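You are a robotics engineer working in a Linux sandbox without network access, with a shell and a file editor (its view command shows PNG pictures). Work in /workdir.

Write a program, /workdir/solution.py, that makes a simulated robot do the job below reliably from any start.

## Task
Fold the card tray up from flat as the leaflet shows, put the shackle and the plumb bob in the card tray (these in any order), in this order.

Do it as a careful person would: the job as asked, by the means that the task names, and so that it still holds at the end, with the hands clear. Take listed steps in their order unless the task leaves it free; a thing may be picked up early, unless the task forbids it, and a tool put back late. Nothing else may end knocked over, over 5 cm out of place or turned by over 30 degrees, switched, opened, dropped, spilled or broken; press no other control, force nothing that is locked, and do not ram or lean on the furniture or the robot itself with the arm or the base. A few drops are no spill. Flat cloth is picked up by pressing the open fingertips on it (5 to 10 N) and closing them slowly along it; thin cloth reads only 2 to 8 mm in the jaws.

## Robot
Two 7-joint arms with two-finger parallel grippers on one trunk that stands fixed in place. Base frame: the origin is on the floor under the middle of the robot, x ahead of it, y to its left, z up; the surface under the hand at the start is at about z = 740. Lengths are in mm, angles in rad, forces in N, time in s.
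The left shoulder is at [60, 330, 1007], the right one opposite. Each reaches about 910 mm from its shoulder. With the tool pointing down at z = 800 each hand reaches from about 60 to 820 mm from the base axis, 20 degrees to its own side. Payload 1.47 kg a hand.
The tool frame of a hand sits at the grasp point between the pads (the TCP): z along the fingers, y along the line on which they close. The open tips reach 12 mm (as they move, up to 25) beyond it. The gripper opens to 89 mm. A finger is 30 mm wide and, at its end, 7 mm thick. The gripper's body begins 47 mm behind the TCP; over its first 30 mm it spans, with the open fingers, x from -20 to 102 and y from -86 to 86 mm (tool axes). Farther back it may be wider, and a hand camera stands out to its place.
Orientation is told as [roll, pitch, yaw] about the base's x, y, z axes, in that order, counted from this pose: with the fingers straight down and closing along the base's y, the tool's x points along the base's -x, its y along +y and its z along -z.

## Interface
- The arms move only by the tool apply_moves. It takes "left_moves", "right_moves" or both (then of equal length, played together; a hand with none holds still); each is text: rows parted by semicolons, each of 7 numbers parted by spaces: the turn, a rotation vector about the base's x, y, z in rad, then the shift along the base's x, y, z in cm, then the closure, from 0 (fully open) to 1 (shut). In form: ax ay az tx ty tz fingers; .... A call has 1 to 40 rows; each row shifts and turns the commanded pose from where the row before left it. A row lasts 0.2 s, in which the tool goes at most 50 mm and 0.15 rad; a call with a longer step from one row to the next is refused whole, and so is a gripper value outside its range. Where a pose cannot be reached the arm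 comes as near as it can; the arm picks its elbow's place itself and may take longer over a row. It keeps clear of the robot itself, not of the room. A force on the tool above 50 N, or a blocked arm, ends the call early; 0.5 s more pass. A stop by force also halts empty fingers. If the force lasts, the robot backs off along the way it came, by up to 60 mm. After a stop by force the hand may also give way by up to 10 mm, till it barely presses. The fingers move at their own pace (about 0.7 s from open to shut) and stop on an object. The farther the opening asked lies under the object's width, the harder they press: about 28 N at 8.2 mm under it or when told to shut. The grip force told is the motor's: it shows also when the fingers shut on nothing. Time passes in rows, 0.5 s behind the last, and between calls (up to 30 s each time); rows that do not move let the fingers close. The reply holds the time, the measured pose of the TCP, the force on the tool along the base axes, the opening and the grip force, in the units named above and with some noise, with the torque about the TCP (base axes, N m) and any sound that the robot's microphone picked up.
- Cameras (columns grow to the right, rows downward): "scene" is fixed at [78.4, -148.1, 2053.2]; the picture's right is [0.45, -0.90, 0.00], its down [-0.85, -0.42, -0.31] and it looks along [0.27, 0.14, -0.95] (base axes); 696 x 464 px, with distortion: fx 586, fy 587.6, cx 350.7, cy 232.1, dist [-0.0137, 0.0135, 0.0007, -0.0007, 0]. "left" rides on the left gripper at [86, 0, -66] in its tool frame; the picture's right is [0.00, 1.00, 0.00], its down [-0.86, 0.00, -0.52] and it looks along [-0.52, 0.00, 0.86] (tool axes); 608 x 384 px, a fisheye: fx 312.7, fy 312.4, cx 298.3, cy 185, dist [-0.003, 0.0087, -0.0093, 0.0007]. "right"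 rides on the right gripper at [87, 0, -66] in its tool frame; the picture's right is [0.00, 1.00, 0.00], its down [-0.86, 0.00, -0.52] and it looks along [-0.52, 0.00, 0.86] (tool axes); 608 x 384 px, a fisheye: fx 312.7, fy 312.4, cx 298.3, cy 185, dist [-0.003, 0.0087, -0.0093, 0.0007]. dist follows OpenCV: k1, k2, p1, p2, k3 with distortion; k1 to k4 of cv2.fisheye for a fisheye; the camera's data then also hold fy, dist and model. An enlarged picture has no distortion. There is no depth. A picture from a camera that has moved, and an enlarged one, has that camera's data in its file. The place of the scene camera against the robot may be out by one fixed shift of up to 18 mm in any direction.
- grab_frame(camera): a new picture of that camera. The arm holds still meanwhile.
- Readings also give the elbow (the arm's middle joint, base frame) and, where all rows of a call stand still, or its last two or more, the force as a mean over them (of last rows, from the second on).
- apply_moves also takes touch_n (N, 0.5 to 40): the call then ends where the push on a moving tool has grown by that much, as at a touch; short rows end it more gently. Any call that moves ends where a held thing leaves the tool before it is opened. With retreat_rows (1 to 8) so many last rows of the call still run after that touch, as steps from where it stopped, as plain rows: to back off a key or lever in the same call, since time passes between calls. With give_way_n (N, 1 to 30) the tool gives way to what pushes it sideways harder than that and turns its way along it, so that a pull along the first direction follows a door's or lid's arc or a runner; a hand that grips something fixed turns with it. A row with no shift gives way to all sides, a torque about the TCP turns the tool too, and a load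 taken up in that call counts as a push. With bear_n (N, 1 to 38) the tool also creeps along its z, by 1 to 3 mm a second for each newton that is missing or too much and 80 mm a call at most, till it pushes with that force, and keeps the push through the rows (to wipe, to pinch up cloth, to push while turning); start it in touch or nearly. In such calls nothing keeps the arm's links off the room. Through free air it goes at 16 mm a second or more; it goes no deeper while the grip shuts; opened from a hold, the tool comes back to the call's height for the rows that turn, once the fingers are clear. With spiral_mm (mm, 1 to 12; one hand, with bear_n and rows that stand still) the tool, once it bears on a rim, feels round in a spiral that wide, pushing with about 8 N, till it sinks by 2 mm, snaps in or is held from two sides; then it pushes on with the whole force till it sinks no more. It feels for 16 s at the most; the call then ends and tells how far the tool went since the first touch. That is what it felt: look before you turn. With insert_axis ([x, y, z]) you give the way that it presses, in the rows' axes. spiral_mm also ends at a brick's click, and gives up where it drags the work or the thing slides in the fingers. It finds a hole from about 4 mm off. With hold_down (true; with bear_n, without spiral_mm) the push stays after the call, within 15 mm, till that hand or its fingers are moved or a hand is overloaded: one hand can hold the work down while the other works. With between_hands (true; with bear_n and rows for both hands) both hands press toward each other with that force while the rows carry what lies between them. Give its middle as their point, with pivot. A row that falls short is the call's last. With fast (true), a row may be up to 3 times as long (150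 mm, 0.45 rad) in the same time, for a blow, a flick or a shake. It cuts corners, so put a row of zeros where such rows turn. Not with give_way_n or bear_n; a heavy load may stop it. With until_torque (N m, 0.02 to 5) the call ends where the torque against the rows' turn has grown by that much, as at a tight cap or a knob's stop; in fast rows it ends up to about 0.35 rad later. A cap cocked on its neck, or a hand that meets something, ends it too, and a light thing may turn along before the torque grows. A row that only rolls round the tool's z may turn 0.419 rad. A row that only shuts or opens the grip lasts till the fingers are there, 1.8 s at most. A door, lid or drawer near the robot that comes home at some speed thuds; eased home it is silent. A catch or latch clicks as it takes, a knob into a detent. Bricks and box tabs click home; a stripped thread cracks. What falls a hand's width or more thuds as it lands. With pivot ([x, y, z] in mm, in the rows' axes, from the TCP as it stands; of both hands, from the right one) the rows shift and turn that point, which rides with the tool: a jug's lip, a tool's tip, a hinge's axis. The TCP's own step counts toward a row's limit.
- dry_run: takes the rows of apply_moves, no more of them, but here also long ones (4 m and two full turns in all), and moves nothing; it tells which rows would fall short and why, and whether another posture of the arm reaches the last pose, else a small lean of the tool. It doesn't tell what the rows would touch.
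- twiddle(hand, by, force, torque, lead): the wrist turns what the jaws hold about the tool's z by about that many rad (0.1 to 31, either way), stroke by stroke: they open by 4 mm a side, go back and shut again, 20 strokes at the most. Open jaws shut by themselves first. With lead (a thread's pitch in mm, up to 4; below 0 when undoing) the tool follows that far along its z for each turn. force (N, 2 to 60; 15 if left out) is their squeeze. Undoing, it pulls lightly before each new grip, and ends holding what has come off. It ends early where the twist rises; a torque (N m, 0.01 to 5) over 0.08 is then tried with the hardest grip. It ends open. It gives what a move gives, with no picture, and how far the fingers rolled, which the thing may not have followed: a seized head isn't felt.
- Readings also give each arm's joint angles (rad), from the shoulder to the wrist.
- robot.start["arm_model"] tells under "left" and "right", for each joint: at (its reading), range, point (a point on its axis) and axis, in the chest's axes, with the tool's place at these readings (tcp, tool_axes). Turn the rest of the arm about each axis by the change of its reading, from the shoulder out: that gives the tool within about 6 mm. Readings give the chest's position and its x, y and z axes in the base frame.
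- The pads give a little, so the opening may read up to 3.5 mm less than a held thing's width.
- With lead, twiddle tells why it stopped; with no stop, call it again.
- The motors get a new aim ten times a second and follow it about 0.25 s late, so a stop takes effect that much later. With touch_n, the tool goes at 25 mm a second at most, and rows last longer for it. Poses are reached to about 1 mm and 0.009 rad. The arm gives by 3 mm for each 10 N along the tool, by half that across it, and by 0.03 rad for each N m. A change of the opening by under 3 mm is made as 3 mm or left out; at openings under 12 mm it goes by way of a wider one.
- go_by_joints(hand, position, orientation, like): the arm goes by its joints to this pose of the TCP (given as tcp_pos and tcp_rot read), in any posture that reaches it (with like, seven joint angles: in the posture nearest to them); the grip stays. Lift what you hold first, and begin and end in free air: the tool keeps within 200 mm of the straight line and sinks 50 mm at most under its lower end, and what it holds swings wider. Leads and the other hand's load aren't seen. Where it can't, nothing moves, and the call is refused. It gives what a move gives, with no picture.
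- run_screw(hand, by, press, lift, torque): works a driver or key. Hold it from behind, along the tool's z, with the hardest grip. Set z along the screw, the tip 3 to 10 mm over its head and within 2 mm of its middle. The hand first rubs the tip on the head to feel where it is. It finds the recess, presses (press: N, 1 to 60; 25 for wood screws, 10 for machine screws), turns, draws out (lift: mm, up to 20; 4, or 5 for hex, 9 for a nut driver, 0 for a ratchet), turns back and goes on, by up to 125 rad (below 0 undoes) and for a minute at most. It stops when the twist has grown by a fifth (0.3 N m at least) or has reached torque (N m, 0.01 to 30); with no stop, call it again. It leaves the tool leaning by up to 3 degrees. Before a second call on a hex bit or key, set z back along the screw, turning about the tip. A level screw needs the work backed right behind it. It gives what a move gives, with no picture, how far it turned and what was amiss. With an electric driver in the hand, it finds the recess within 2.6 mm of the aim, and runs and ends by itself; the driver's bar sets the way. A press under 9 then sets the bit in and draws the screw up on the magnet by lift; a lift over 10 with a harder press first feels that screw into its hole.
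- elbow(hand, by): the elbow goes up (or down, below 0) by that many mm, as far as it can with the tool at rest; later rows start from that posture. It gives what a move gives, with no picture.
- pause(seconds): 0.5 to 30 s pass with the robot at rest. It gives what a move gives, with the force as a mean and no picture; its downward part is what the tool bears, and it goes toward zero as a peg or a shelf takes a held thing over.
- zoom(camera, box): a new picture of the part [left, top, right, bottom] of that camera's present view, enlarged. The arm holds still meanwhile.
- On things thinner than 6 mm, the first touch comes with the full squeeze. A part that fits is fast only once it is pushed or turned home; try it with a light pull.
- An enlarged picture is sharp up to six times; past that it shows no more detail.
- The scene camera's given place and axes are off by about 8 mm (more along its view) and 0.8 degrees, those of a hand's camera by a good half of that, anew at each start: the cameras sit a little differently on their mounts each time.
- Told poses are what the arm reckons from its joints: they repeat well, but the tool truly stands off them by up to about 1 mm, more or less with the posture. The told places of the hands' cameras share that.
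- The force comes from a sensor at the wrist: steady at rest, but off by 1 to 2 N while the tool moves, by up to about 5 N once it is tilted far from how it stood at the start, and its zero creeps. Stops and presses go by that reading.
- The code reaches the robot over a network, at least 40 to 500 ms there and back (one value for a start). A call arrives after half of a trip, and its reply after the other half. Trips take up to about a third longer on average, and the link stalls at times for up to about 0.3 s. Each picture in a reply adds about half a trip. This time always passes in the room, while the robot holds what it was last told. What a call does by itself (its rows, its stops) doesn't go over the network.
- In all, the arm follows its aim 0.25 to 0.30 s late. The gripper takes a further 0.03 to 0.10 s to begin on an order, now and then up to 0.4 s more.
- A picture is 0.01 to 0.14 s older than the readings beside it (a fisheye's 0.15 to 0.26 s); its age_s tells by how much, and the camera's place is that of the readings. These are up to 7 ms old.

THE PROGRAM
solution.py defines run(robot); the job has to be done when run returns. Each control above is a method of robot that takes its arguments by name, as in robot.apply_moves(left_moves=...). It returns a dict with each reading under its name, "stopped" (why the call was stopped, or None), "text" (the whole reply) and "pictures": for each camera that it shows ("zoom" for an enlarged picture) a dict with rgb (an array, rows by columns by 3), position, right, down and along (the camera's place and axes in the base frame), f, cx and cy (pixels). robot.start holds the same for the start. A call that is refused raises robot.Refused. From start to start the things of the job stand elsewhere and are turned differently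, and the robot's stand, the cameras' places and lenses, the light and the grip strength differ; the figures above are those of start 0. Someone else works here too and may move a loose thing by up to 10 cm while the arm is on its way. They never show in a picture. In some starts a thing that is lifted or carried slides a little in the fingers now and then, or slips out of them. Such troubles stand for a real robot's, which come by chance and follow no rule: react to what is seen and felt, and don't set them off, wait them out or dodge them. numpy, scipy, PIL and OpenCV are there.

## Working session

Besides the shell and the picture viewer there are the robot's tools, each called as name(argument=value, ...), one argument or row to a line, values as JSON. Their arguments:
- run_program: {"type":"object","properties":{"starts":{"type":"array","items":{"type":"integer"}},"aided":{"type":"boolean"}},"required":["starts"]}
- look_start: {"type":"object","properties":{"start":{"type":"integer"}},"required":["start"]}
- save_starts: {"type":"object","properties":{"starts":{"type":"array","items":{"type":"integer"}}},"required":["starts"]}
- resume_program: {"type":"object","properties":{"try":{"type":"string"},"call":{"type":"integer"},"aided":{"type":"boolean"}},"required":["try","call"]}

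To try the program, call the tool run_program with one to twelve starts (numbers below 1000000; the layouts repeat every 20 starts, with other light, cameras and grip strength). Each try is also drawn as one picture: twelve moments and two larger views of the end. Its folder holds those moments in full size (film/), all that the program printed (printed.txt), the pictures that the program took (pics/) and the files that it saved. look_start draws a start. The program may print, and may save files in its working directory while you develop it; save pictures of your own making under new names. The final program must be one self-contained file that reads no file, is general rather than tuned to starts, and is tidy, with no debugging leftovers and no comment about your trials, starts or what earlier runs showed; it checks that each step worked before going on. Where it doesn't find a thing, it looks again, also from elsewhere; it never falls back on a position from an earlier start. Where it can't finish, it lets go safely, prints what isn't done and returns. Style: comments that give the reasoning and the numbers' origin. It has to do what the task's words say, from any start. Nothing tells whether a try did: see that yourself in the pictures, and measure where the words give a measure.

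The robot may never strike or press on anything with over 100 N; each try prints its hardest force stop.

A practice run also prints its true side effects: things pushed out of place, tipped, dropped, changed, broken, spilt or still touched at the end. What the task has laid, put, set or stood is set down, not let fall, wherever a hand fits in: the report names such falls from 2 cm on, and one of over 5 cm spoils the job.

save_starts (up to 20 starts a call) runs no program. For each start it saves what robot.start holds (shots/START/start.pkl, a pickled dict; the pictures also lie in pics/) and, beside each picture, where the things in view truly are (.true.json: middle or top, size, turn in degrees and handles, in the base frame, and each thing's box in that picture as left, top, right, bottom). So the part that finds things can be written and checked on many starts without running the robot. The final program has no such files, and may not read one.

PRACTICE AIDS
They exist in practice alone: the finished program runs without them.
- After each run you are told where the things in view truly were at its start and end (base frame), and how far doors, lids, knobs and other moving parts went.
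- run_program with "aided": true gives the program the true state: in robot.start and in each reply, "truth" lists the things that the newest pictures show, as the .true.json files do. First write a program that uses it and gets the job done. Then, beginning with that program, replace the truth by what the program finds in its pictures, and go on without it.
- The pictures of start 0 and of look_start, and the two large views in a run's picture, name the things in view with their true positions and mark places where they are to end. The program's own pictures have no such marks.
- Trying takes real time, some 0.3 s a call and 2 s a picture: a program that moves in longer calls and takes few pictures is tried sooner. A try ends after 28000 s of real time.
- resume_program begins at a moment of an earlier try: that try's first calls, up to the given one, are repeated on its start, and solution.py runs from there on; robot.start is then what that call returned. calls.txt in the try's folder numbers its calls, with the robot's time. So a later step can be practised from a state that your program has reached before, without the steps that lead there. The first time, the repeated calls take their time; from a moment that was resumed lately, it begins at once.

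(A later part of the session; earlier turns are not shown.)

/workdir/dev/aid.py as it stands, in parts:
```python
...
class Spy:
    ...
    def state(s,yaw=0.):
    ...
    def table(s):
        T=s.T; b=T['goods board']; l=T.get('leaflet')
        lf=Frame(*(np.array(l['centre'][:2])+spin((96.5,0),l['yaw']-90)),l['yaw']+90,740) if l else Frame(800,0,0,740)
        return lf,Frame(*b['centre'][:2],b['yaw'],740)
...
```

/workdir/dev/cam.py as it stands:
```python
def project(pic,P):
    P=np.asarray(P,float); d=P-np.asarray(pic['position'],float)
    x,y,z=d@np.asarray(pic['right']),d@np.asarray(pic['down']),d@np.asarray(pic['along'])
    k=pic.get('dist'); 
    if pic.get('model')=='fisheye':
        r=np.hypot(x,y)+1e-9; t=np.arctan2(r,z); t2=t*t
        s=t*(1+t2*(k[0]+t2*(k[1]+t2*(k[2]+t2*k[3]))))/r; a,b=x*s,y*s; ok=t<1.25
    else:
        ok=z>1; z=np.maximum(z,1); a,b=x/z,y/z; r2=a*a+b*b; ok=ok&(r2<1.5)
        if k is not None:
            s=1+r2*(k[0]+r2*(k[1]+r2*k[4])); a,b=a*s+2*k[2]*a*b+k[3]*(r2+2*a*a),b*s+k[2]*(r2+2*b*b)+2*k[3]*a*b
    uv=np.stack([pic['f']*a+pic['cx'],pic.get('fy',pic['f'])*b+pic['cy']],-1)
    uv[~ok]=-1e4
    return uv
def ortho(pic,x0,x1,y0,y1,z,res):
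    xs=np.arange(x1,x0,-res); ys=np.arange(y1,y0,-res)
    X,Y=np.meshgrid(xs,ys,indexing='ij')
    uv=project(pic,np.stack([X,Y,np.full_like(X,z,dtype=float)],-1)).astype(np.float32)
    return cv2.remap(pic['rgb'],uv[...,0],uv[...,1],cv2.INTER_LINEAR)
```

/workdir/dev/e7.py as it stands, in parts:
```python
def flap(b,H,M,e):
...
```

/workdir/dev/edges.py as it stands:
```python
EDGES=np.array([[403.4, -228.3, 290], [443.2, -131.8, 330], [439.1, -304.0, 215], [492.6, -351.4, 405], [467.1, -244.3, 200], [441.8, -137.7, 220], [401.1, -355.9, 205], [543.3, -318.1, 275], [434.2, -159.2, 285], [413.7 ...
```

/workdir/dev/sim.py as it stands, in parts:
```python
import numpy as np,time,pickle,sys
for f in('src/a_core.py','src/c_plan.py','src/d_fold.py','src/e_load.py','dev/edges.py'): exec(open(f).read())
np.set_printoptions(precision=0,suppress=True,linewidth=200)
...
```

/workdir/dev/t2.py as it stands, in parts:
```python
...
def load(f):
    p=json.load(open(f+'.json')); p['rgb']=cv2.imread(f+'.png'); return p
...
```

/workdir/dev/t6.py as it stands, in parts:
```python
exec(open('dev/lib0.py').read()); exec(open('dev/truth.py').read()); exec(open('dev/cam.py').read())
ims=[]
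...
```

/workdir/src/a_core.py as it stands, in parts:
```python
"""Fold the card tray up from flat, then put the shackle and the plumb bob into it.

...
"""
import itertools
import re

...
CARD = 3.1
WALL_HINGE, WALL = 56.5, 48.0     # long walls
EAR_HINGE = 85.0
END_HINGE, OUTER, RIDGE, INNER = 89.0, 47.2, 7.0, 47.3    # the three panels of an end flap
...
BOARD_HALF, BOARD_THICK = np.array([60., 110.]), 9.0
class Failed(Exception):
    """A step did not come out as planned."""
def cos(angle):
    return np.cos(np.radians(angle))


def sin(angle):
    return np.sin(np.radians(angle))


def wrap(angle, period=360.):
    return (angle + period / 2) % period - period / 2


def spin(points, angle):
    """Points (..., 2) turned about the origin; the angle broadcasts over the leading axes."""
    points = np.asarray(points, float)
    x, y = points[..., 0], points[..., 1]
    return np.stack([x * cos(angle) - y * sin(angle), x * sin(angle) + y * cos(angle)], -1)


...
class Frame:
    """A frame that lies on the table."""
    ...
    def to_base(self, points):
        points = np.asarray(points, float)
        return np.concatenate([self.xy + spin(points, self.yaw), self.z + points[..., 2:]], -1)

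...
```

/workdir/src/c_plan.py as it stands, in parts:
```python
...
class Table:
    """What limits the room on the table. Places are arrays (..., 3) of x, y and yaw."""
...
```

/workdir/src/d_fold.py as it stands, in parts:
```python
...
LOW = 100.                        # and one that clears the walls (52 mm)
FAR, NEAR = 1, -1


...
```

View /workdir/v/o.png

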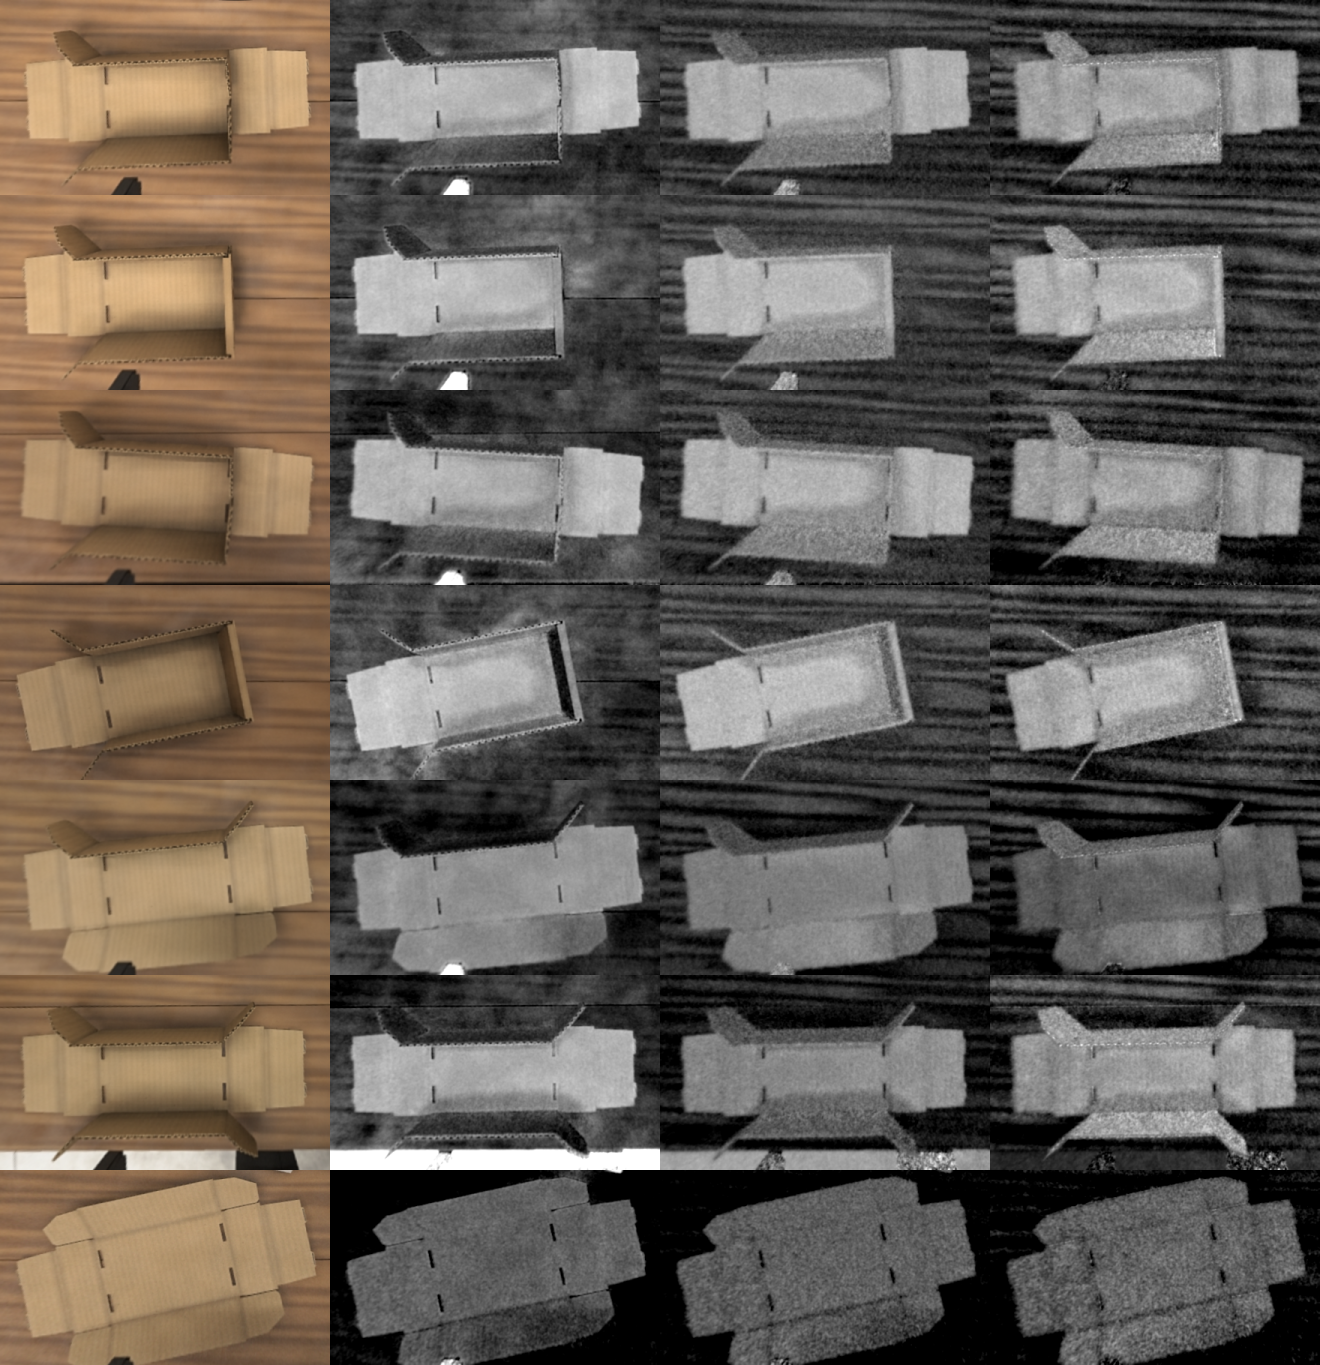

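```bash
cd /workdir; cat > dev/t8.py <<'E'
import pickle,glob,sys,numpy as np,cv2
exec(open('src/a_core.py').read()); exec(open('dev/cam.py').read())
np.set_printoptions(precision=3,suppress=True,linewidth=200)
for run in('045_start5','045_start11','045_start7','041_start16','039_start36','035_start15','035_start3','039_start31','039_start23','039_start25','031_start12'):
  for k in(3,7):
    f=sorted(glob.glob('runs/%s/pic_*.pkl'%run))[k]
    d=pickle.load(open(f,'rb')); T={t['name']:t for t in d['truth']}; c=T['card tray']; F=Frame(*c['centre'][:2],c['yaw']-90,740)
    L=np.log(cv2.GaussianBlur(d['pic']['rgb'].astype(np.float32),(0,0),.8)+4); a=L[...,1]-L[...,0]; b=L[...,2]-L[...,1]; h=a-.85*b
    br=(a+b<-.33)&(L[...,0]>np.log(45)); br[255:]=0
    uv=project(d['pic'],F.to_base([(x,y,3) for x in range(-50,50,4) for y in range(-70,70,4)])).astype(int); uv=uv[(uv[:,1]>0)&(uv[:,1]<255)]
    g=lambda m:np.median(m[uv[:,1],uv[:,0]])
    print(run,k,'h',np.percentile(h[br],[15,35,55]),'card %.3f'%g(h),'a',np.percentile(a[br],[15,35,55]),'card %.3f'%g(a),'a+b %.2f card %.2f'%(np.median((a+b)[br]),g(a+b)),'R %.0f'%np.exp(g(L[...,0])))
d=pickle.load(open('runs/045_start5/pic_323.pkl','rb')); print([t for t in d['truth'] if t['name'] in('shackle','plumb bob','card tray left outer wall')])
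ims=[]
for f,n,z in(('323','shackle',760),('342','plumb bob',762),('353','shackle',754),('353','plumb bob',756)):
    d=pickle.load(open('runs/045_start5/pic_%s.pkl'%f,'rb')); t={t['name']:t for t in d['truth']}[n]; F=Frame(*t['centre'][:2],t['yaw']+90*(n=='shackle'),z)
    X,Y=np.meshgrid(np.arange(-60,60,.3),np.arange(50,-50,-.3)); uv=project(d['pic'],F.to_base(np.stack([X,Y,X*0],-1))).astype(np.float32)
    im=cv2.remap(d['pic']['rgb'],uv[...,0],uv[...,1],cv2.INTER_CUBIC); L=np.log(im+4.); g=np.repeat(np.uint8(np.clip((L[...,2]-L[...,0]+1)*220,0,255))[...,None],3,2)
    for m in(im,g):
        for x in range(-50,51,10): cv2.line(m,(int((x+60)/.3),0),(int((x+60)/.3),8+8*(x==0)),(255,0,0)); cv2.line(m,(0,int((50-x)/.3)),(8+8*(x==0),int((50-x)/.3)),(255,0,0))
    ims.append(np.vstack([im,g]))
cv2.imwrite('v/o.png',np.hstack(ims)[:,:,::-1])
E
python3 dev/t8.py
```

```text
045_start5 3 h [-0.029 -0.01   0.007] card 0.060 a [-0.282 -0.268 -0.252] card -0.189 a+b -0.55 card -0.48 R 225
045_start5 7 h [-0.027 -0.008  0.017] card 0.060 a [-0.282 -0.27  -0.252] card -0.189 a+b -0.55 card -0.48 R 225
045_start11 3 h [-0.045 -0.03  -0.011] card 0.052 a [-0.29 -0.28 -0.27] card -0.193 a+b -0.56 card -0.48 R 188
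045_start11 7 h [-0.044 -0.026  0.006] card 0.053 a [-0.288 -0.276 -0.254] card -0.193 a+b -0.54 card -0.48 R 183
045_start7 3 h [-0.004  0.015  0.037] card 0.078 a [-0.243 -0.231 -0.213] card -0.149 a+b -0.49 card -0.42 R 198
045_start7 7 h [-0.001  0.02   0.049] card 0.079 a [-0.243 -0.229 -0.203] card -0.149 a+b -0.49 card -0.42 R 203
041_start16 3 h [-0.031 -0.015  0.002] card 0.061 a [-0.283 -0.269 -0.252] card -0.186 a+b -0.54 card -0.48 R 194
041_start16 7 h [-0.028 -0.007  0.026] card 0.063 a [-0.285 -0.268 -0.234] card -0.186 a+b -0.54 card -0.48 R 179
039_start36 3 h [-0.002  0.016  0.037] card 0.071 a [-0.247 -0.232 -0.218] card -0.158 a+b -0.50 card -0.43 R 214
039_start36 7 h [0.006 0.029 0.059] card 0.073 a [-0.247 -0.229 -0.2  ] card -0.159 a+b -0.50 card -0.43 R 197
035_start15 3 h [0.004 0.027 0.073] card 0.090 a [-0.264 -0.248 -0.195] card -0.165 a+b -0.53 card -0.47 R 176
035_start15 7 h [0.011 0.034 0.081] card 0.090 a [-0.261 -0.245 -0.189] card -0.165 a+b -0.53 card -0.47 R 172
035_start3 3 h [0.028 0.05  0.076] card 0.114 a [-0.243 -0.229 -0.213] card -0.150 a+b -0.53 card -0.46 R 208
035_start3 7 h [0.033 0.062 0.101] card 0.115 a [-0.241 -0.224 -0.165] card -0.151 a+b -0.52 card -0.46 R 191
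039_start31 3 h [-0.032 -0.014  0.004] card 0.066 a [-0.273 -0.261 -0.249] card -0.178 a+b -0.53 card -0.47 R 198
039_start31 7 h [-0.03  -0.008  0.024] card 0.066 a [-0.271 -0.258 -0.232] card -0.178 a+b -0.51 card -0.47 R 197
039_start23 3 h [0.008 0.026 0.049] card 0.092 a [-0.223 -0.212 -0.196] card -0.131 a+b -0.47 card -0.39 R 208
039_start23 7 h [0.012 0.035 0.08 ] card 0.093 a [-0.218 -0.202 -0.15 ] card -0.132 a+b -0.45 card -0.40 R 211
039_start25 3 h [-0.015  0.006  0.027] card 0.053 a [-0.282 -0.267 -0.252] card -0.189 a+b -0.56 card -0.47 R 186
039_start25 7 h [-0.017  0.01   0.04 ] card 0.053 a [-0.28  -0.264 -0.235] card -0.188 a+b -0.55 card -0.47 R 194
031_start12 3 h [0.01  0.043 0.083] card 0.095 a [-0.248 -0.221 -0.166] card -0.159 a+b -0.47 card -0.46 R 197
031_start12 7 h [0.008 0.031 0.079] card 0.097 a [-0.255 -0.242 -0.182] card -0.160 a+b -0.52 card -0.46 R 183
[{'name': 'shackle', 'centre': [430.0, -142.0, 759.0], 'size': [59.0, 74.0, 25.0], 'yaw': -87.0, 'tilt': 1, 'foot_top_z': [745.0, 772.0]}, {'name': 'plumb bob', 'centre': [321.0, -148.0, 761.0], 'size': [76.0, 28.0, 24.0], 'yaw': -7.0, 'tilt': 0, 'foot_top_z': [749.0, 773.0]}, {'name': 'card tray left outer wall', 'centre': [447.0, 75.0, 766.0], 'moves': 'turns', 'axis': [-1.0, -0.07, 0.0], 'pivot': [447.0, 75.0, 741.0], 'now': 89.4, 'shut_open': [90.0, 0.0]}]
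```

View /workdir/v/o.png

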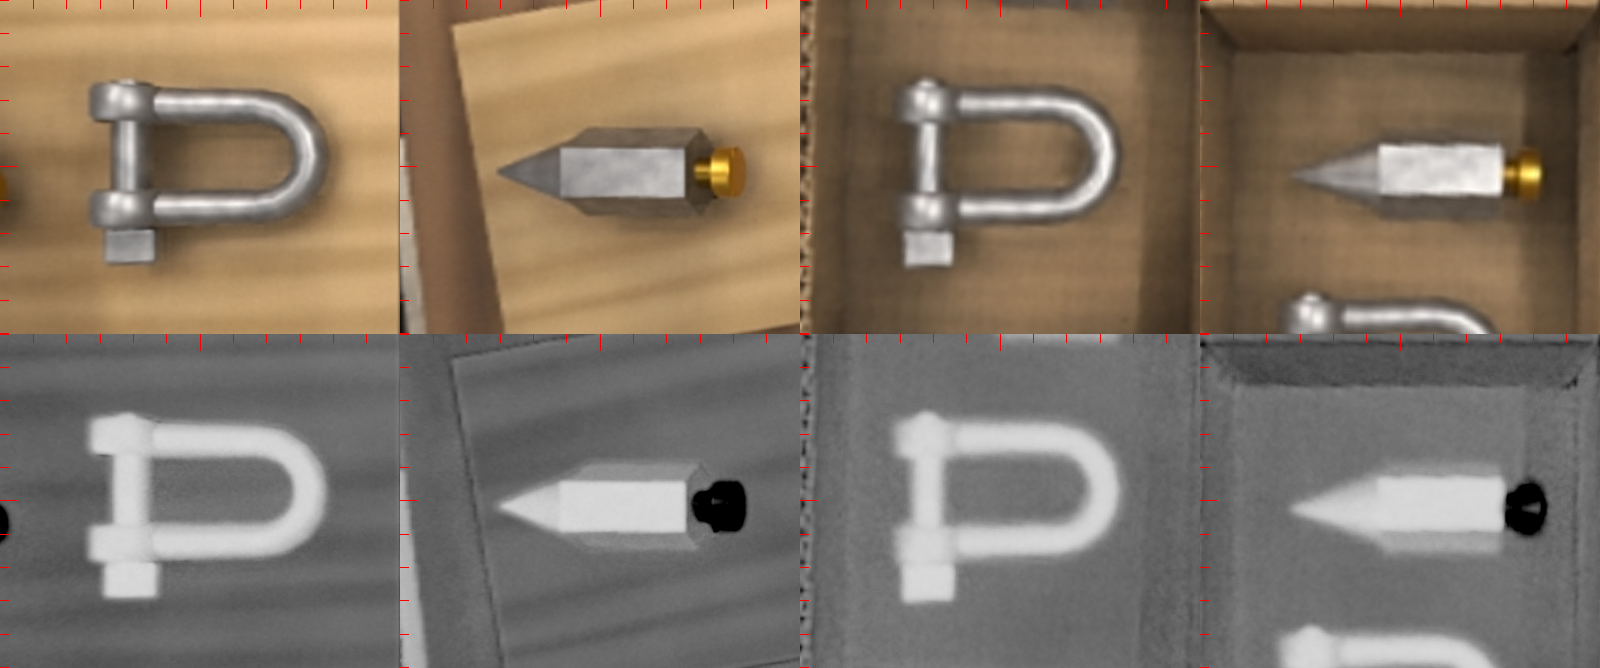

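```bash
cd /workdir; cat > src/b_see.py <<'E'


# ---------------------------------------------------------------------------------------------
# Seeing
#
# Pictures of the right hand's camera are redrawn as plans of the table. A model of the thing
# looked for is drawn into the same plan, and moved and folded till the two agree.

FAR, NEAR = 1, -1
RIGHT, LEFT = -1, 1
# The tray's shape is a vector: x, y, yaw, and then the angles of its creases at these indices.
WALLS = {FAR: 3, NEAR: 4}
EARS = {(FAR, RIGHT): 5, (NEAR, RIGHT): 6, (FAR, LEFT): 7, (NEAR, LEFT): 8}
FLAPS = {RIGHT: [9, 10, 11], LEFT: [12, 13, 14]}      # outer wall, ridge, inner wall
TURNED_ROUND = [0, 1, 2, 4, 3, 8, 7, 6, 5, 12, 13, 14, 9, 10, 11]
# Shapes that an end flap goes through on its way from flat to latched.
FLAP_STAGES = np.array([(0, 0, 0), (0, 8, 25), (47, 14, 27), (51, 38, 27), (70, 62, 60), (89, 91, 88)], float)


def tray_faces(shape):
    """The card's faces as (corners, outward normal, colour) in the tray's frame. The colour's
    channels are those of Eyes.card_in: card at all, card that faces up, dark cut edge or slot."""
    faces = []

    def panel(origin, along, across, outline, cuts):
        normal = np.cross(along, across)
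        outline = np.array(outline, float)
        middle = origin + outline @ [along, across]
        for way in (normal, -normal):
            faces.append((middle + way * CARD / 2, way, (1, np.clip(way[2] * 2 - 0.3, 0, 1), 0)))
        for i in cuts:
            run = outline[i] - outline[i - 1]
            way = (run[1] * along - run[0] * across) / np.linalg.norm(run)
            corners = middle[[i - 1, i, i, i - 1]] + np.outer([1, 1, -1, -1], normal * CARD / 2)
            faces.append((corners, way, (1, np.clip(way[2] * 2 - 1, 0, 0.5), 1)))

    def strip(length, half, half_at_end):    # it laps over its hinges, which closes the bends
        return [(-1.5, -half), (length, -half_at_end), (length, half_at_end), (-1.5, half)]

    x, y, z = np.eye(3)
    panel(z * CARD / 2 - y * END_HINGE, y, x, strip(2 * END_HINGE, WALL_HINGE, WALL_HINGE), [])
    for side, end in EARS:
        slot = [(side * across, end * along, CARD + 0.1) for across, along in ((18, 80), (42, 80), (42, 84), (18, 84))]
        faces.append((np.array(slot), z, (0, 0, 1)))
    for side, index in WALLS.items():
        hinge = x * side * WALL_HINGE + z * CARD / 2
        up, inward = x * side * cos(shape[index]) + z * sin(shape[index]), z * cos(shape[index]) - x * side * sin(shape[index])
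        panel(hinge, up, y, strip(WALL, EAR_HINGE, EAR_HINGE), [2])
        for end in (RIGHT, LEFT):
            angle = shape[EARS[side, end]]
            panel(hinge + y * end * EAR_HINGE, y * end * cos(angle) + inward * sin(angle), up,
                  [(-1.5, 4), (53, 4), (53, 30.5), (28, 44.5), (-1.5, 46)], [1, 2, 3, 4])
    for end, indices in FLAPS.items():
        hinge = y * end * END_HINGE + z * CARD / 2
        panels = ((OUTER, 1.5, 58, 58, [1, 3]), (RIDGE, 1.5, 54, 54, []), (INNER, 0, 54, 51, [1, 2, 3]))
        for angle, (length, lap, half, half_at_end, cuts) in zip(np.cumsum(shape[indices]), panels):
            along = y * end * cos(angle) + z * sin(angle)
            panel(hinge, along, x, strip(length + lap, half, half_at_end), cuts)
            hinge = hinge + along * length
    return faces


def board_faces(_):
    corners = [(x * BOARD_HALF[0], y * BOARD_HALF[1], BOARD_THICK) for x, y in ((1, 1), (1, -1), (-1, -1), (-1, 1))]
    return [(np.array(corners), None, (1, 1, 0))]


def rod(start, end, radius, end_radius=None, colour=(1, 0, 0), sides=12):
    """A level round bar or cone. The colour's channels are steel and brass."""
    start, end = np.array(start, float), np.array(end, float)
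    across = np.cross(end - start, (0, 0, 1))
    angles = np.arange(sides) * 360 / sides
    ring = np.outer(cos(angles), across / np.linalg.norm(across)) + np.outer(sin(angles), (0, 0, 1))
    return np.vstack([start + ring * radius, end + ring * (radius if end_radius is None else end_radius)]), None, colour


def shackle_faces(_):
    """Measured in close views. x runs from the pin to the bow; the pin's head points to -y."""
    bow = [(-28.5, -17)] + [(10.5 + 17 * cos(a), 17 * sin(a)) for a in range(-90, 91, 30)] + [(-28.5, 17)]
    bow = [(x, y, 8.3 - x / 10) for x, y in bow]
    pin = [rod((-28.5, a, 11), (-28.5, b, 11), radius)
           for a, b, radius in ((-22, 24, 5.5), (-22.5, -11.5, 11), (11.5, 22.5, 11), (-35, -24, 7))]
    return [rod(a, b, 5.5) for a, b in zip(bow, bow[1:])] + pin


def bob_faces(_):
    """Measured in close views. x runs from the point to the knob; the body is a hexagon."""
    return [rod((-49.5, 0, 12), (-19.5, 0, 12), 0.5, 12), rod((-19.5, 0, 12), (19.5, 0, 12), 13, sides=6),
            rod((20, 0, 12), (26, 0, 12), 4.5, colour=(0, 1, 0)), rod((26, 0, 12), (32, 0, 12), 8, colour=(0, 1, 0))]


class Model:
    """A thing to look for: its faces for a given shape, and the height of what it lies on."""

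    def __init__(self, faces, z):
        self.faces, self.z = functools.lru_cache(32)(lambda angles: faces(np.r_[0, 0, 0, angles])), z

    def placed(self, shape):
        """All corners and normals in the base frame, with each face's span of corners and colour."""
        corners, normals, colours = zip(*self.faces(tuple(shape[3:])))
        ends = np.cumsum([len(face) for face in corners])
        normals = np.array([np.zeros(3) if normal is None else normal for normal in normals])
        return (Frame(*shape[:3], self.z).to_base(np.vstack(corners)), Frame(0, 0, shape[2], 0).to_base(normals),
                np.c_[np.r_[0, ends[:-1]], ends], np.array(colours, float))


def camera_of(picture, mount):
    """The camera's place and axes, corrected by how it sits on its mount (mm and degrees)."""
    axes = np.array([picture['right'], picture['down'], picture['along']])
    return picture['position'] + mount[:3] @ axes, Rotation.from_rotvec(np.radians(mount[3:])).as_matrix() @ axes


class Plan:
    """Channels of a fisheye picture on a level grid; rows run along x and columns along y."""

    def __init__(self, picture, channels, mount, centre, half, z, step):
        self.picture, self.z, self.step = picture, z, step
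        self.corner = np.asarray(centre, float) - half
        self.position, self.axes = camera_of(picture, mount)
        self.grid = self.corner + step * np.moveaxis(np.indices(np.int32(2 * np.ones(2) * half / step)), 0, -1)
        ray = (np.dstack([self.grid, np.full(self.grid.shape[:2], z)]) - self.position) @ self.axes.T
        out = np.hypot(ray[..., 0], ray[..., 1]) + 1e-9
        angle = np.arctan2(out, ray[..., 2])
        bent = angle * np.polyval([*picture['dist'][3::-1], 1], angle ** 2) / out
        column = np.float32(picture['cx'] + picture['f'] * bent * ray[..., 0])
        row = np.float32(picture['cy'] + picture['fy'] * bent * ray[..., 1])
        self.seen = cv2.remap(cv2.GaussianBlur(channels, (0, 0), step / 3), column, row, cv2.INTER_LINEAR)
        # The open fingers hide the picture's lower corners from row 235 on.
        free = (row < 222) | ((np.abs(column - picture['cx']) < 80) & (row < 350))
        self.valid = np.float32(free & (row > 2) & (column > 2) & (column < channels.shape[1] - 3) & (angle < 1.05))

    def hide(self, frame, half):
        self.valid *= (np.abs(spin(self.grid - frame.xy, -frame.yaw)) > half).any(-1)

    def draw(self, placed, mount=None):
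        """What the plan would show of a model; with a mount, if the camera sat that way."""
        corners, normals, spans, colours = placed
        position, axes = (self.position, self.axes) if mount is None else camera_of(self.picture, mount)
        rays = (corners - position) @ axes.T @ self.axes
        spots = self.position[:2] + rays[:, :2] * (self.z - self.position[2]) / rays[:, 2:]
        pixels = np.int32(np.round((spots - self.corner)[:, ::-1] / self.step * 16))
        middles = np.add.reduceat(corners, spans[:, 0]) / np.diff(spans)
        facing = ((position - middles) * normals).sum(1) >= 0
        canvas = np.zeros(self.seen.shape, np.uint8)
        for i in np.argsort(middles[:, 2] - 1e-3 * np.linalg.norm(position - middles, axis=1)):
            if facing[i]:
                hull = cv2.convexHull(pixels[spans[i, 0]:spans[i, 1]])
                cv2.fillConvexPoly(canvas, hull, (colours[i] * 255).tolist(), cv2.LINE_AA, 4)
        return np.float32(canvas) / 255

    def misfit(self, placed, blur, mount=None):
        difference = (self.draw(placed, mount) - self.seen) * self.valid[..., None]
        every = max(1, int(blur / self.step))
        return cv2.GaussianBlur(difference, (0, 0), blur / self.step)[::every, ::every].ravel() * every * self.step

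    def search(self, model, shape, yaws):
        """Slides the model over the plan at each yaw. Gives the best shape."""
        middle = self.grid[len(self.grid) // 2, self.grid.shape[1] // 2]
        evidence = (self.seen[..., :2] - 0.5) * self.valid[..., None]
        best = (-np.inf, shape)
        for yaw in yaws:
            drawn = self.draw(model.placed(np.r_[middle, yaw, shape[3:]]))[..., :2]
            rim = cv2.dilate(drawn.max(-1), np.ones((9, 9))) - drawn.max(-1)    # wide areas of the colour don't match
            score = sum(cv2.filter2D(evidence[..., i], -1, drawn[..., i] - rim, borderType=cv2.BORDER_CONSTANT)
                        for i in range(2))
            at = np.unravel_index(score.argmax(), score.shape)
            if score[at] > best[0]:
                best = (score[at], np.r_[self.grid[at], yaw, shape[3:]])
        return best[1]

    def match(self, model, shape):
        """The part of the model that shows as it should, less the part of its rim that does too."""
        drawn = self.draw(model.placed(shape))[..., 0]
        rim = cv2.dilate(drawn, np.ones((11, 11))) - cv2.dilate(drawn, np.ones((3, 3)))
        shown = self.seen[..., 0] * self.valid
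        return (shown * drawn).sum() / max(drawn.sum(), 1) - (shown * rim).sum() / max(rim.sum(), 1)


def least_squares(misfit, start, steps, blurs, spread=np.inf):
    """Gauss-Newton over the entries whose step is not 0, from blurred plans to sharp ones.
    `spread` is how far each entry is expected to be from its start."""
    free = np.flatnonzero(steps)
    scale, values = np.asarray(steps, float)[free], np.array(start, float)
    prior = 20 * (scale / np.broadcast_to(spread, values.shape)[free]) ** 2    # a misfit of 20 mm² is one sigma
    for blur in blurs:
        here = misfit(values, blur)
        rates = np.array([misfit(values + step, blur) - misfit(values - step, blur)
                          for step in np.diag(steps)[free]]) / 2
        curvature = np.float64(rates @ rates.T) + np.diag(prior)
        change = np.linalg.solve(curvature + 1e-3 * np.diag(np.diag(curvature)) + 0.05 * np.eye(len(free)),
                                 rates @ here + prior * (values - start)[free] / scale)
        values[free] -= np.clip(change, -8, 8) * scale
    return values


def fit(plans, model, shape, creases=(), blurs=(5, 5, 3, 3, 1.5, 1.5), turn=0.4):
    """Refines a thing's place and the angles of the given creases."""
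    def misfit(values, blur):
        placed = model.placed(values)
        return np.concatenate([plan.misfit(placed, blur) for plan in plans])

    steps, spread = np.zeros(len(shape)), np.full(len(shape), 10.)
    steps[:3], spread[:3], steps[list(creases)] = (1, 1, turn), np.inf, 2
    return least_squares(misfit, shape, steps, blurs, spread)


def ramp(values, low, high):
    return np.clip((values - low) / (high - low), 0, 1)


class Eyes:
    """Finds the things of the job in pictures."""

    def __init__(self, z):
        self.z = z
        self.tray_model = Model(tray_faces, z)
        self.mount = np.zeros(6)
        self.card = None          # the card's colour measures under this light
        self.board = None

    @staticmethod
    def colours(picture):
        """Three log ratios that don't depend on brightness. Yellowness: the weight 0.85 cancels sheen
        and shade, and card lies 0.065 above the table's wood. Green: card that faces up lies 0.08
        above the wood. Blue: grey lies 0.45 above card, and brass 0.8 below it."""
        red, green, blue = np.moveaxis(np.log(cv2.GaussianBlur(np.float32(picture['rgb']), (0, 0), 0.7) + 4), -1, 0)
        return np.dstack([green - red - 0.85 * (blue - green), green - red, blue - red])

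    def card_in(self, picture):
        yellow, green, blue = np.moveaxis(self.colours(picture) - self.card, -1, 0)
        light = np.log(np.float32(picture['rgb']).mean(-1) + 4)
        dark = cv2.morphologyEx(light, cv2.MORPH_BLACKHAT, cv2.getStructuringElement(cv2.MORPH_ELLIPSE, (9, 9)))
        channels = np.dstack([ramp(yellow, -0.055, -0.015), ramp(green, -0.065, -0.02), ramp(dark, 0.05, 0.4)])
        return np.float32(channels * ramp(blue, 0.25, 0.15)[..., None])

    def metal_in(self, picture):
        blue = self.colours(picture)[..., 2] - self.card[2]
        return np.float32(np.dstack([ramp(blue, 0.08, 0.28), ramp(blue, -0.4, -0.6), 0 * blue]))

    def mosaic(self, pictures, channels_in):
        """One coarse plan of the whole table from several pictures."""
        plans = [Plan(picture, channels_in(picture), self.mount, (500, 20), (400, 480), self.z, 3) for picture in pictures]
        weights = [plan.valid / (np.linalg.norm(plan.grid - plan.position[:2], axis=-1) + 200) ** 4 for plan in plans]
        whole = plans[0]
        whole.seen = np.float32(sum(plan.seen * weight[..., None] for plan, weight in zip(plans, weights))
                                / (sum(weights)[..., None] + 1e-30))
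        whole.valid = np.float32(sum(weights) > 0)
        return whole

    def survey(self, pictures):
        """Finds the flat blank, the board, the table's near edge and the leaflet."""
        colours = self.mosaic(pictures, self.colours)
        middle = (np.abs(colours.grid - (480, 0)) < (130, 330)).all(-1) & (colours.valid > 0)
        self.card = np.percentile(colours.seen[middle], 25, axis=0) + (0.075, 0.085, 0.09)    # most of that is wood
        card = self.mosaic(pictures, self.card_in)
        blank = fit([card], self.tray_model, card.search(self.tray_model, np.zeros(15), range(-90, 90, 5)), blurs=(6, 4, 4))
        if card.match(self.tray_model, blank) < 0.45:
            raise Failed('the flat blank is not in sight')
        inside = card.draw(self.tray_model.placed(blank))[..., 0]
        self.card = np.median(colours.seen[inside * card.valid > 0.9], axis=0)

        grey = ramp(colours.seen[..., 2] - self.card[2], 0.12, 0.25) * colours.valid
        card = self.mosaic(pictures, self.card_in)
        card.valid *= 1 - cv2.dilate(inside, np.ones((3, 3)))
        model = Model(board_faces, self.z)
        board = fit([card], model, card.search(model, np.zeros(3), range(-90, 90, 6)), blurs=(6, 4, 4), turn=1)
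        if card.match(model, board) < 0.3:
            raise Failed('the board is not in sight')
        self.board = Frame(*board, self.z)

        # The table's edge runs along y: going away from the robot, grey or unseen turns to brown.
        brown = (colours.valid - grey)[:, np.abs(colours.grid[0, :, 1] - 100) < 250]
        rise = np.cumsum(0.5 * colours.valid[:, np.abs(colours.grid[0, :, 1] - 100) < 250].sum(1) - brown.sum(1))
        edge = colours.grid[rise[:120].argmax(), 0, 0]
        return blank, Table(edge, self.leaflet_in(colours, grey, blank), self.board)

    def leaflet_in(self, plan, grey, blank):
        """The leaflet's foot is the line across the table with most brown before it and white behind."""
        best = (-np.inf, None)
        for yaw in range(-36, 37):
            spots = Frame(0, 100, yaw, 0).to_base(np.moveaxis(np.mgrid[400:900:2, -500:500:6, :1], 0, -1)[:, :, 0])
            row, column = np.moveaxis(np.float32((spots[..., :2] - plan.corner) / plan.step), -1, 0)
            white = cv2.remap(np.float32(grey), column, row, cv2.INTER_LINEAR)
            brown = cv2.remap(np.float32(plan.valid - grey), column, row, cv2.INTER_LINEAR)
            score = (np.minimum(brown[:-8], brown[3:-5]) * np.minimum(white[5:-3], white[8:])).sum(1) + 1e-3
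            if score.max() > best[0]:
                best = (score.max(), Frame(*spots[score.argmax() + 4, len(spots[0]) // 2, :2], yaw, self.z))
        return best[1] if best[0] > 15 else Frame(900, 0, 0, self.z)

    def tray_plans(self, pictures, shape, half=(190, 250), step=1.5):
        plans = [Plan(picture, self.card_in(picture), self.mount, shape[:2], half, self.z, step) for picture in pictures]
        for plan in plans:        # the board is as yellow as card
            plan.hide(self.board, BOARD_HALF + 12)
        return plans

    def calibrate(self, pictures, blank):
        """Views of the blank from all sides agree only with the camera's true place on its mount,
        which is off by some 4 mm and 0.5 degrees."""
        def misfit(values, blur):
            placed = self.tray_model.placed(np.r_[values[:3], blank[3:]])
            return np.concatenate([plan.misfit(placed, blur, values[3:]) for plan in plans])

        plans = self.tray_plans(pictures, blank, 240)
        values = least_squares(misfit, np.r_[blank[:3], self.mount], [1, 1, 0.4, 1, 1, 1.5, 0.2, 0.2, 0.4],
                               (6, 6, 3, 3, 1.5, 1.5, 1.5), [np.inf] * 3 + [4] * 3 + [0.5] * 3)
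        self.mount = values[3:]
        return np.r_[values[:3], blank[3:]]

    def find_tray(self, picture, shape):
        """A coarse search, for a tray that may have been moved."""
        plan, = self.tray_plans([picture], shape, (300, 350), 3)
        return plan.search(self.tray_model, shape, shape[2] + np.arange(-90, 90, 5))

    def measure_tray(self, pictures, shape, walls=(), ears=(), flap=False):
        """Measures the tray's place, and the angles of the named walls and right ears and of the
        right flap. Gives the shape and how well it matches."""
        def choose(indices, choices):
            def cost(angles):
                shape[indices] = angles
                placed = self.tray_model.placed(shape)
                return sum(np.square(plan.misfit(placed, 1.5)).sum() for plan in plans)
            shape[indices] = min(choices, key=cost)

        plans = self.tray_plans(pictures, shape)
        shape = fit(plans, self.tray_model, shape, blurs=(8, 8, 5, 3))
        creases = [WALLS[side] for side in walls] + [EARS[side, RIGHT] for side in ears] + FLAPS[RIGHT] * flap
        for side in walls:
            choose(WALLS[side], range(0, 131, 5))
        for side in ears:
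            choose(EARS[side, RIGHT], range(-60, 121, 6))
        if flap:
            choose(FLAPS[RIGHT], np.vstack([np.linspace(a, b, 8) for a, b in zip(FLAP_STAGES, FLAP_STAGES[1:])]))
        shape = fit(plans, self.tray_model, shape, creases, (3, 3, 1.5, 1.5, 1.5))
        return shape, min(plan.match(self.tray_model, shape) for plan in plans)

    def find_thing(self, picture, kind, near, radius, z):
        """Looks for a thing that lies at height z. Gives its frame and how well it matches."""
        model, channels = Model(kind.faces, z), self.metal_in(picture)
        coarse = Plan(picture, channels, self.mount, near, radius + 50, z + 12, 1.5)
        shape = coarse.search(model, np.zeros(3), range(0, 360, 8))
        fine = Plan(picture, channels, self.mount, shape[:2], 70, z + 12, 0.6)
        shape = fit([fine], model, shape, blurs=(3, 3, 2, 1, 1), turn=1.5)
        return Frame(*shape, z), fine.match(model, shape)
E
python3 - <<'E'
p='/workdir/src/a_core.py'; s=open(p).read()
s=s.replace("import itertools\n","import functools\nimport itertools\n"); open(p,'w').write(s)
p='/workdir/src/d_fold.py'; s=open(p).read()
s=s.replace("FAR, NEAR = 1, -1\n",""); open(p,'w').write(s)
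p='/workdir/dev/sim.py'; s=open(p).read()
s=s.replace("'src/c_plan.py'","'src/b_see.py','src/c_plan.py'"); open(p,'w').write(s)
E
cat > dev/v0.py <<'E'
import pickle,glob,sys,time,numpy as np,cv2
cv2.setNumThreads(1)
for f in('src/a_core.py','src/b_see.py','src/c_plan.py','dev/aid.py','dev/edges.py'): exec(open(f).read())
def load(run): return [pickle.load(open(f,'rb')) for f in sorted(glob.glob('runs/%s/pic_*.pkl'%run))]
class Tr(Spy):
    def __init__(s): s.T={}
    def see(s,d):
        for t in d['truth'] or []: s.T[t['name']]=t
    def shape(s,yaw=0):
        F,A=s.state(yaw); v=np.zeros(15); v[:3]=*F.xy,F.yaw
        for k,i in WALLS.items(): v[i]=A['wall',k]
        for k,i in EARS.items(): v[i]=A[('ear',)+k]
        for e,i in FLAPS.items(): v[i]=A['outer',e],A['ridge',e],A['inner',e]
        return v
def show(plans,model,shape):
    return np.vstack([np.hstack([np.uint8(p.seen*p.valid[...,None]*255),np.uint8(p.draw(model.placed(shape))*255)]) for p in plans])
E
cat > dev/v1.py <<'E'
exec(open('dev/v0.py').read())
for run in sys.argv[1:]:
    D=load(run); S=Tr(); [S.see(d) for d in D[:8]]; t=time.time(); E=Eyes(740.)
    b,T=E.survey([d['pic'] for d in D[:2]]); tr=S.shape(b[2]); lf,bo=S.table(); t1=time.time()
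    c=E.calibrate([d['pic'] for d in D[:8]],b); t2=time.time()
    m,q=E.measure_tray([d['pic'] for d in D[6:8]],c)
    print(run,'blank',(b-tr)[:3],'board',T.board.xy-bo.xy,'%.0f'%wrap(T.board.yaw-bo.yaw-90,180),'edge',T.edge,EDGES[int(run.split('start')[1])%20,2],'lf %.0f %.0f'%(spin(T.leaflet.xy-lf.xy,-lf.yaw)[0],T.leaflet.yaw-lf.yaw),'| cal',(c-tr)[:3],E.mount,(m-tr)[:3],'%.2f'%q,'%.0f %.0f s'%(t1-t,t2-t1))
E
python3 dev/v1.py 045_start5 045_start11 045_start7 045_start16 035_start15 > /tmp/a 2>&1 & python3 dev/v1.py 035_start3 039_start23 039_start25 039_start31 039_start36; wait; cat /tmp/a
```

```text
045_start5 blank [-0.3 -1.8 -0.9] board [0.3 6.7] -89 edge 232.0 220.0 lf -1 -1 | cal [-0.7  0.4 -0. ] [-0.9  4.8 -6.5  0.3  0.   0.1] [-0.5  0.3  0. ] 0.74 2 2 s
045_start11 blank [-2.8 -0.1  0.9] board [1.2 2.6] -89 edge 172.0 195.0 lf 1 1 | cal [-0.7  0.7  0.1] [-0.9  4.  -0.2  0.1  0.4 -0.1] [-0.9  0.6  0.2] 0.93 2 2 s
045_start7 blank [ 0.8  3.1 -0.8] board [-3.6 -6.3] 90 edge 274.0 275.0 lf -90 1 | cal [ 0.1 -0.5 -0. ] [ 3.1  0.3  0.1 -0.5  0.1  0.5] [-0.4 -0.3 -0. ] 0.67 2 2 s
045_start16 blank [1.  3.6 0.4] board [-0.1  4.6] 90 edge 172.0 205.0 lf 0 -1 | cal [-0.1  1.7 -0. ] [-1.5 -1.1 -3.  -0.  -0.1  0.2] [-0.7  1.6  0.1] 0.88 2 2 s
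035_start15 blank [ 0.5 -3.9 -0. ] board [-1.2  7. ] 89 edge 280.0 285.0 lf 7 3 | cal [-0.4 -0.  -0.1] [ 5.2  2.1 -7.7  0.6  0.3 -0.4] [-0.5  0.  -0.1] 0.89 2 2 sTraceback (most recent call last):
  File "/workdir/dev/v1.py", line 4, in <module>
    b,T=E.survey([d['pic'] for d in D[:2]]); tr=S.shape(b[2]); lf,bo=S.table(); t1=time.time()
        ~~~~~~~~^^^^^^^^^^^^^^^^^^^^^^^^^^^
  File "<string>", line 268, in survey
Failed: the board is not in sight
```

```bash
cd /workdir; cat > dev/v2.py <<'E'
exec(open('dev/v0.py').read())
rows=[]
for run in sys.argv[1:]:
    D=load(run); E=Eyes(740.); P=[d['pic'] for d in D[:2]]
    try: b,T=E.survey(P)
    except Failed as e: print(e)
    rgb=E.mosaic(P,lambda p:np.float32(p['rgb'])); c=E.mosaic(P,E.card_in); col=E.mosaic(P,E.colours); g=ramp(col.seen[...,2]-E.card[2],.12,.25)
    rows.append(np.hstack([np.uint8(rgb.seen),np.uint8(c.seen*255),np.uint8(np.dstack([g]*3)*255)])[::-1,::-1])
cv2.imwrite('v/o.png',np.vstack([np.hstack(rows[i:i+2]) for i in range(0,len(rows),2)])[:,:,::-1])
E
python3 dev/v2.py 035_start3 045_start11 045_start16 045_start5
```

```text
the board is not in sight
```

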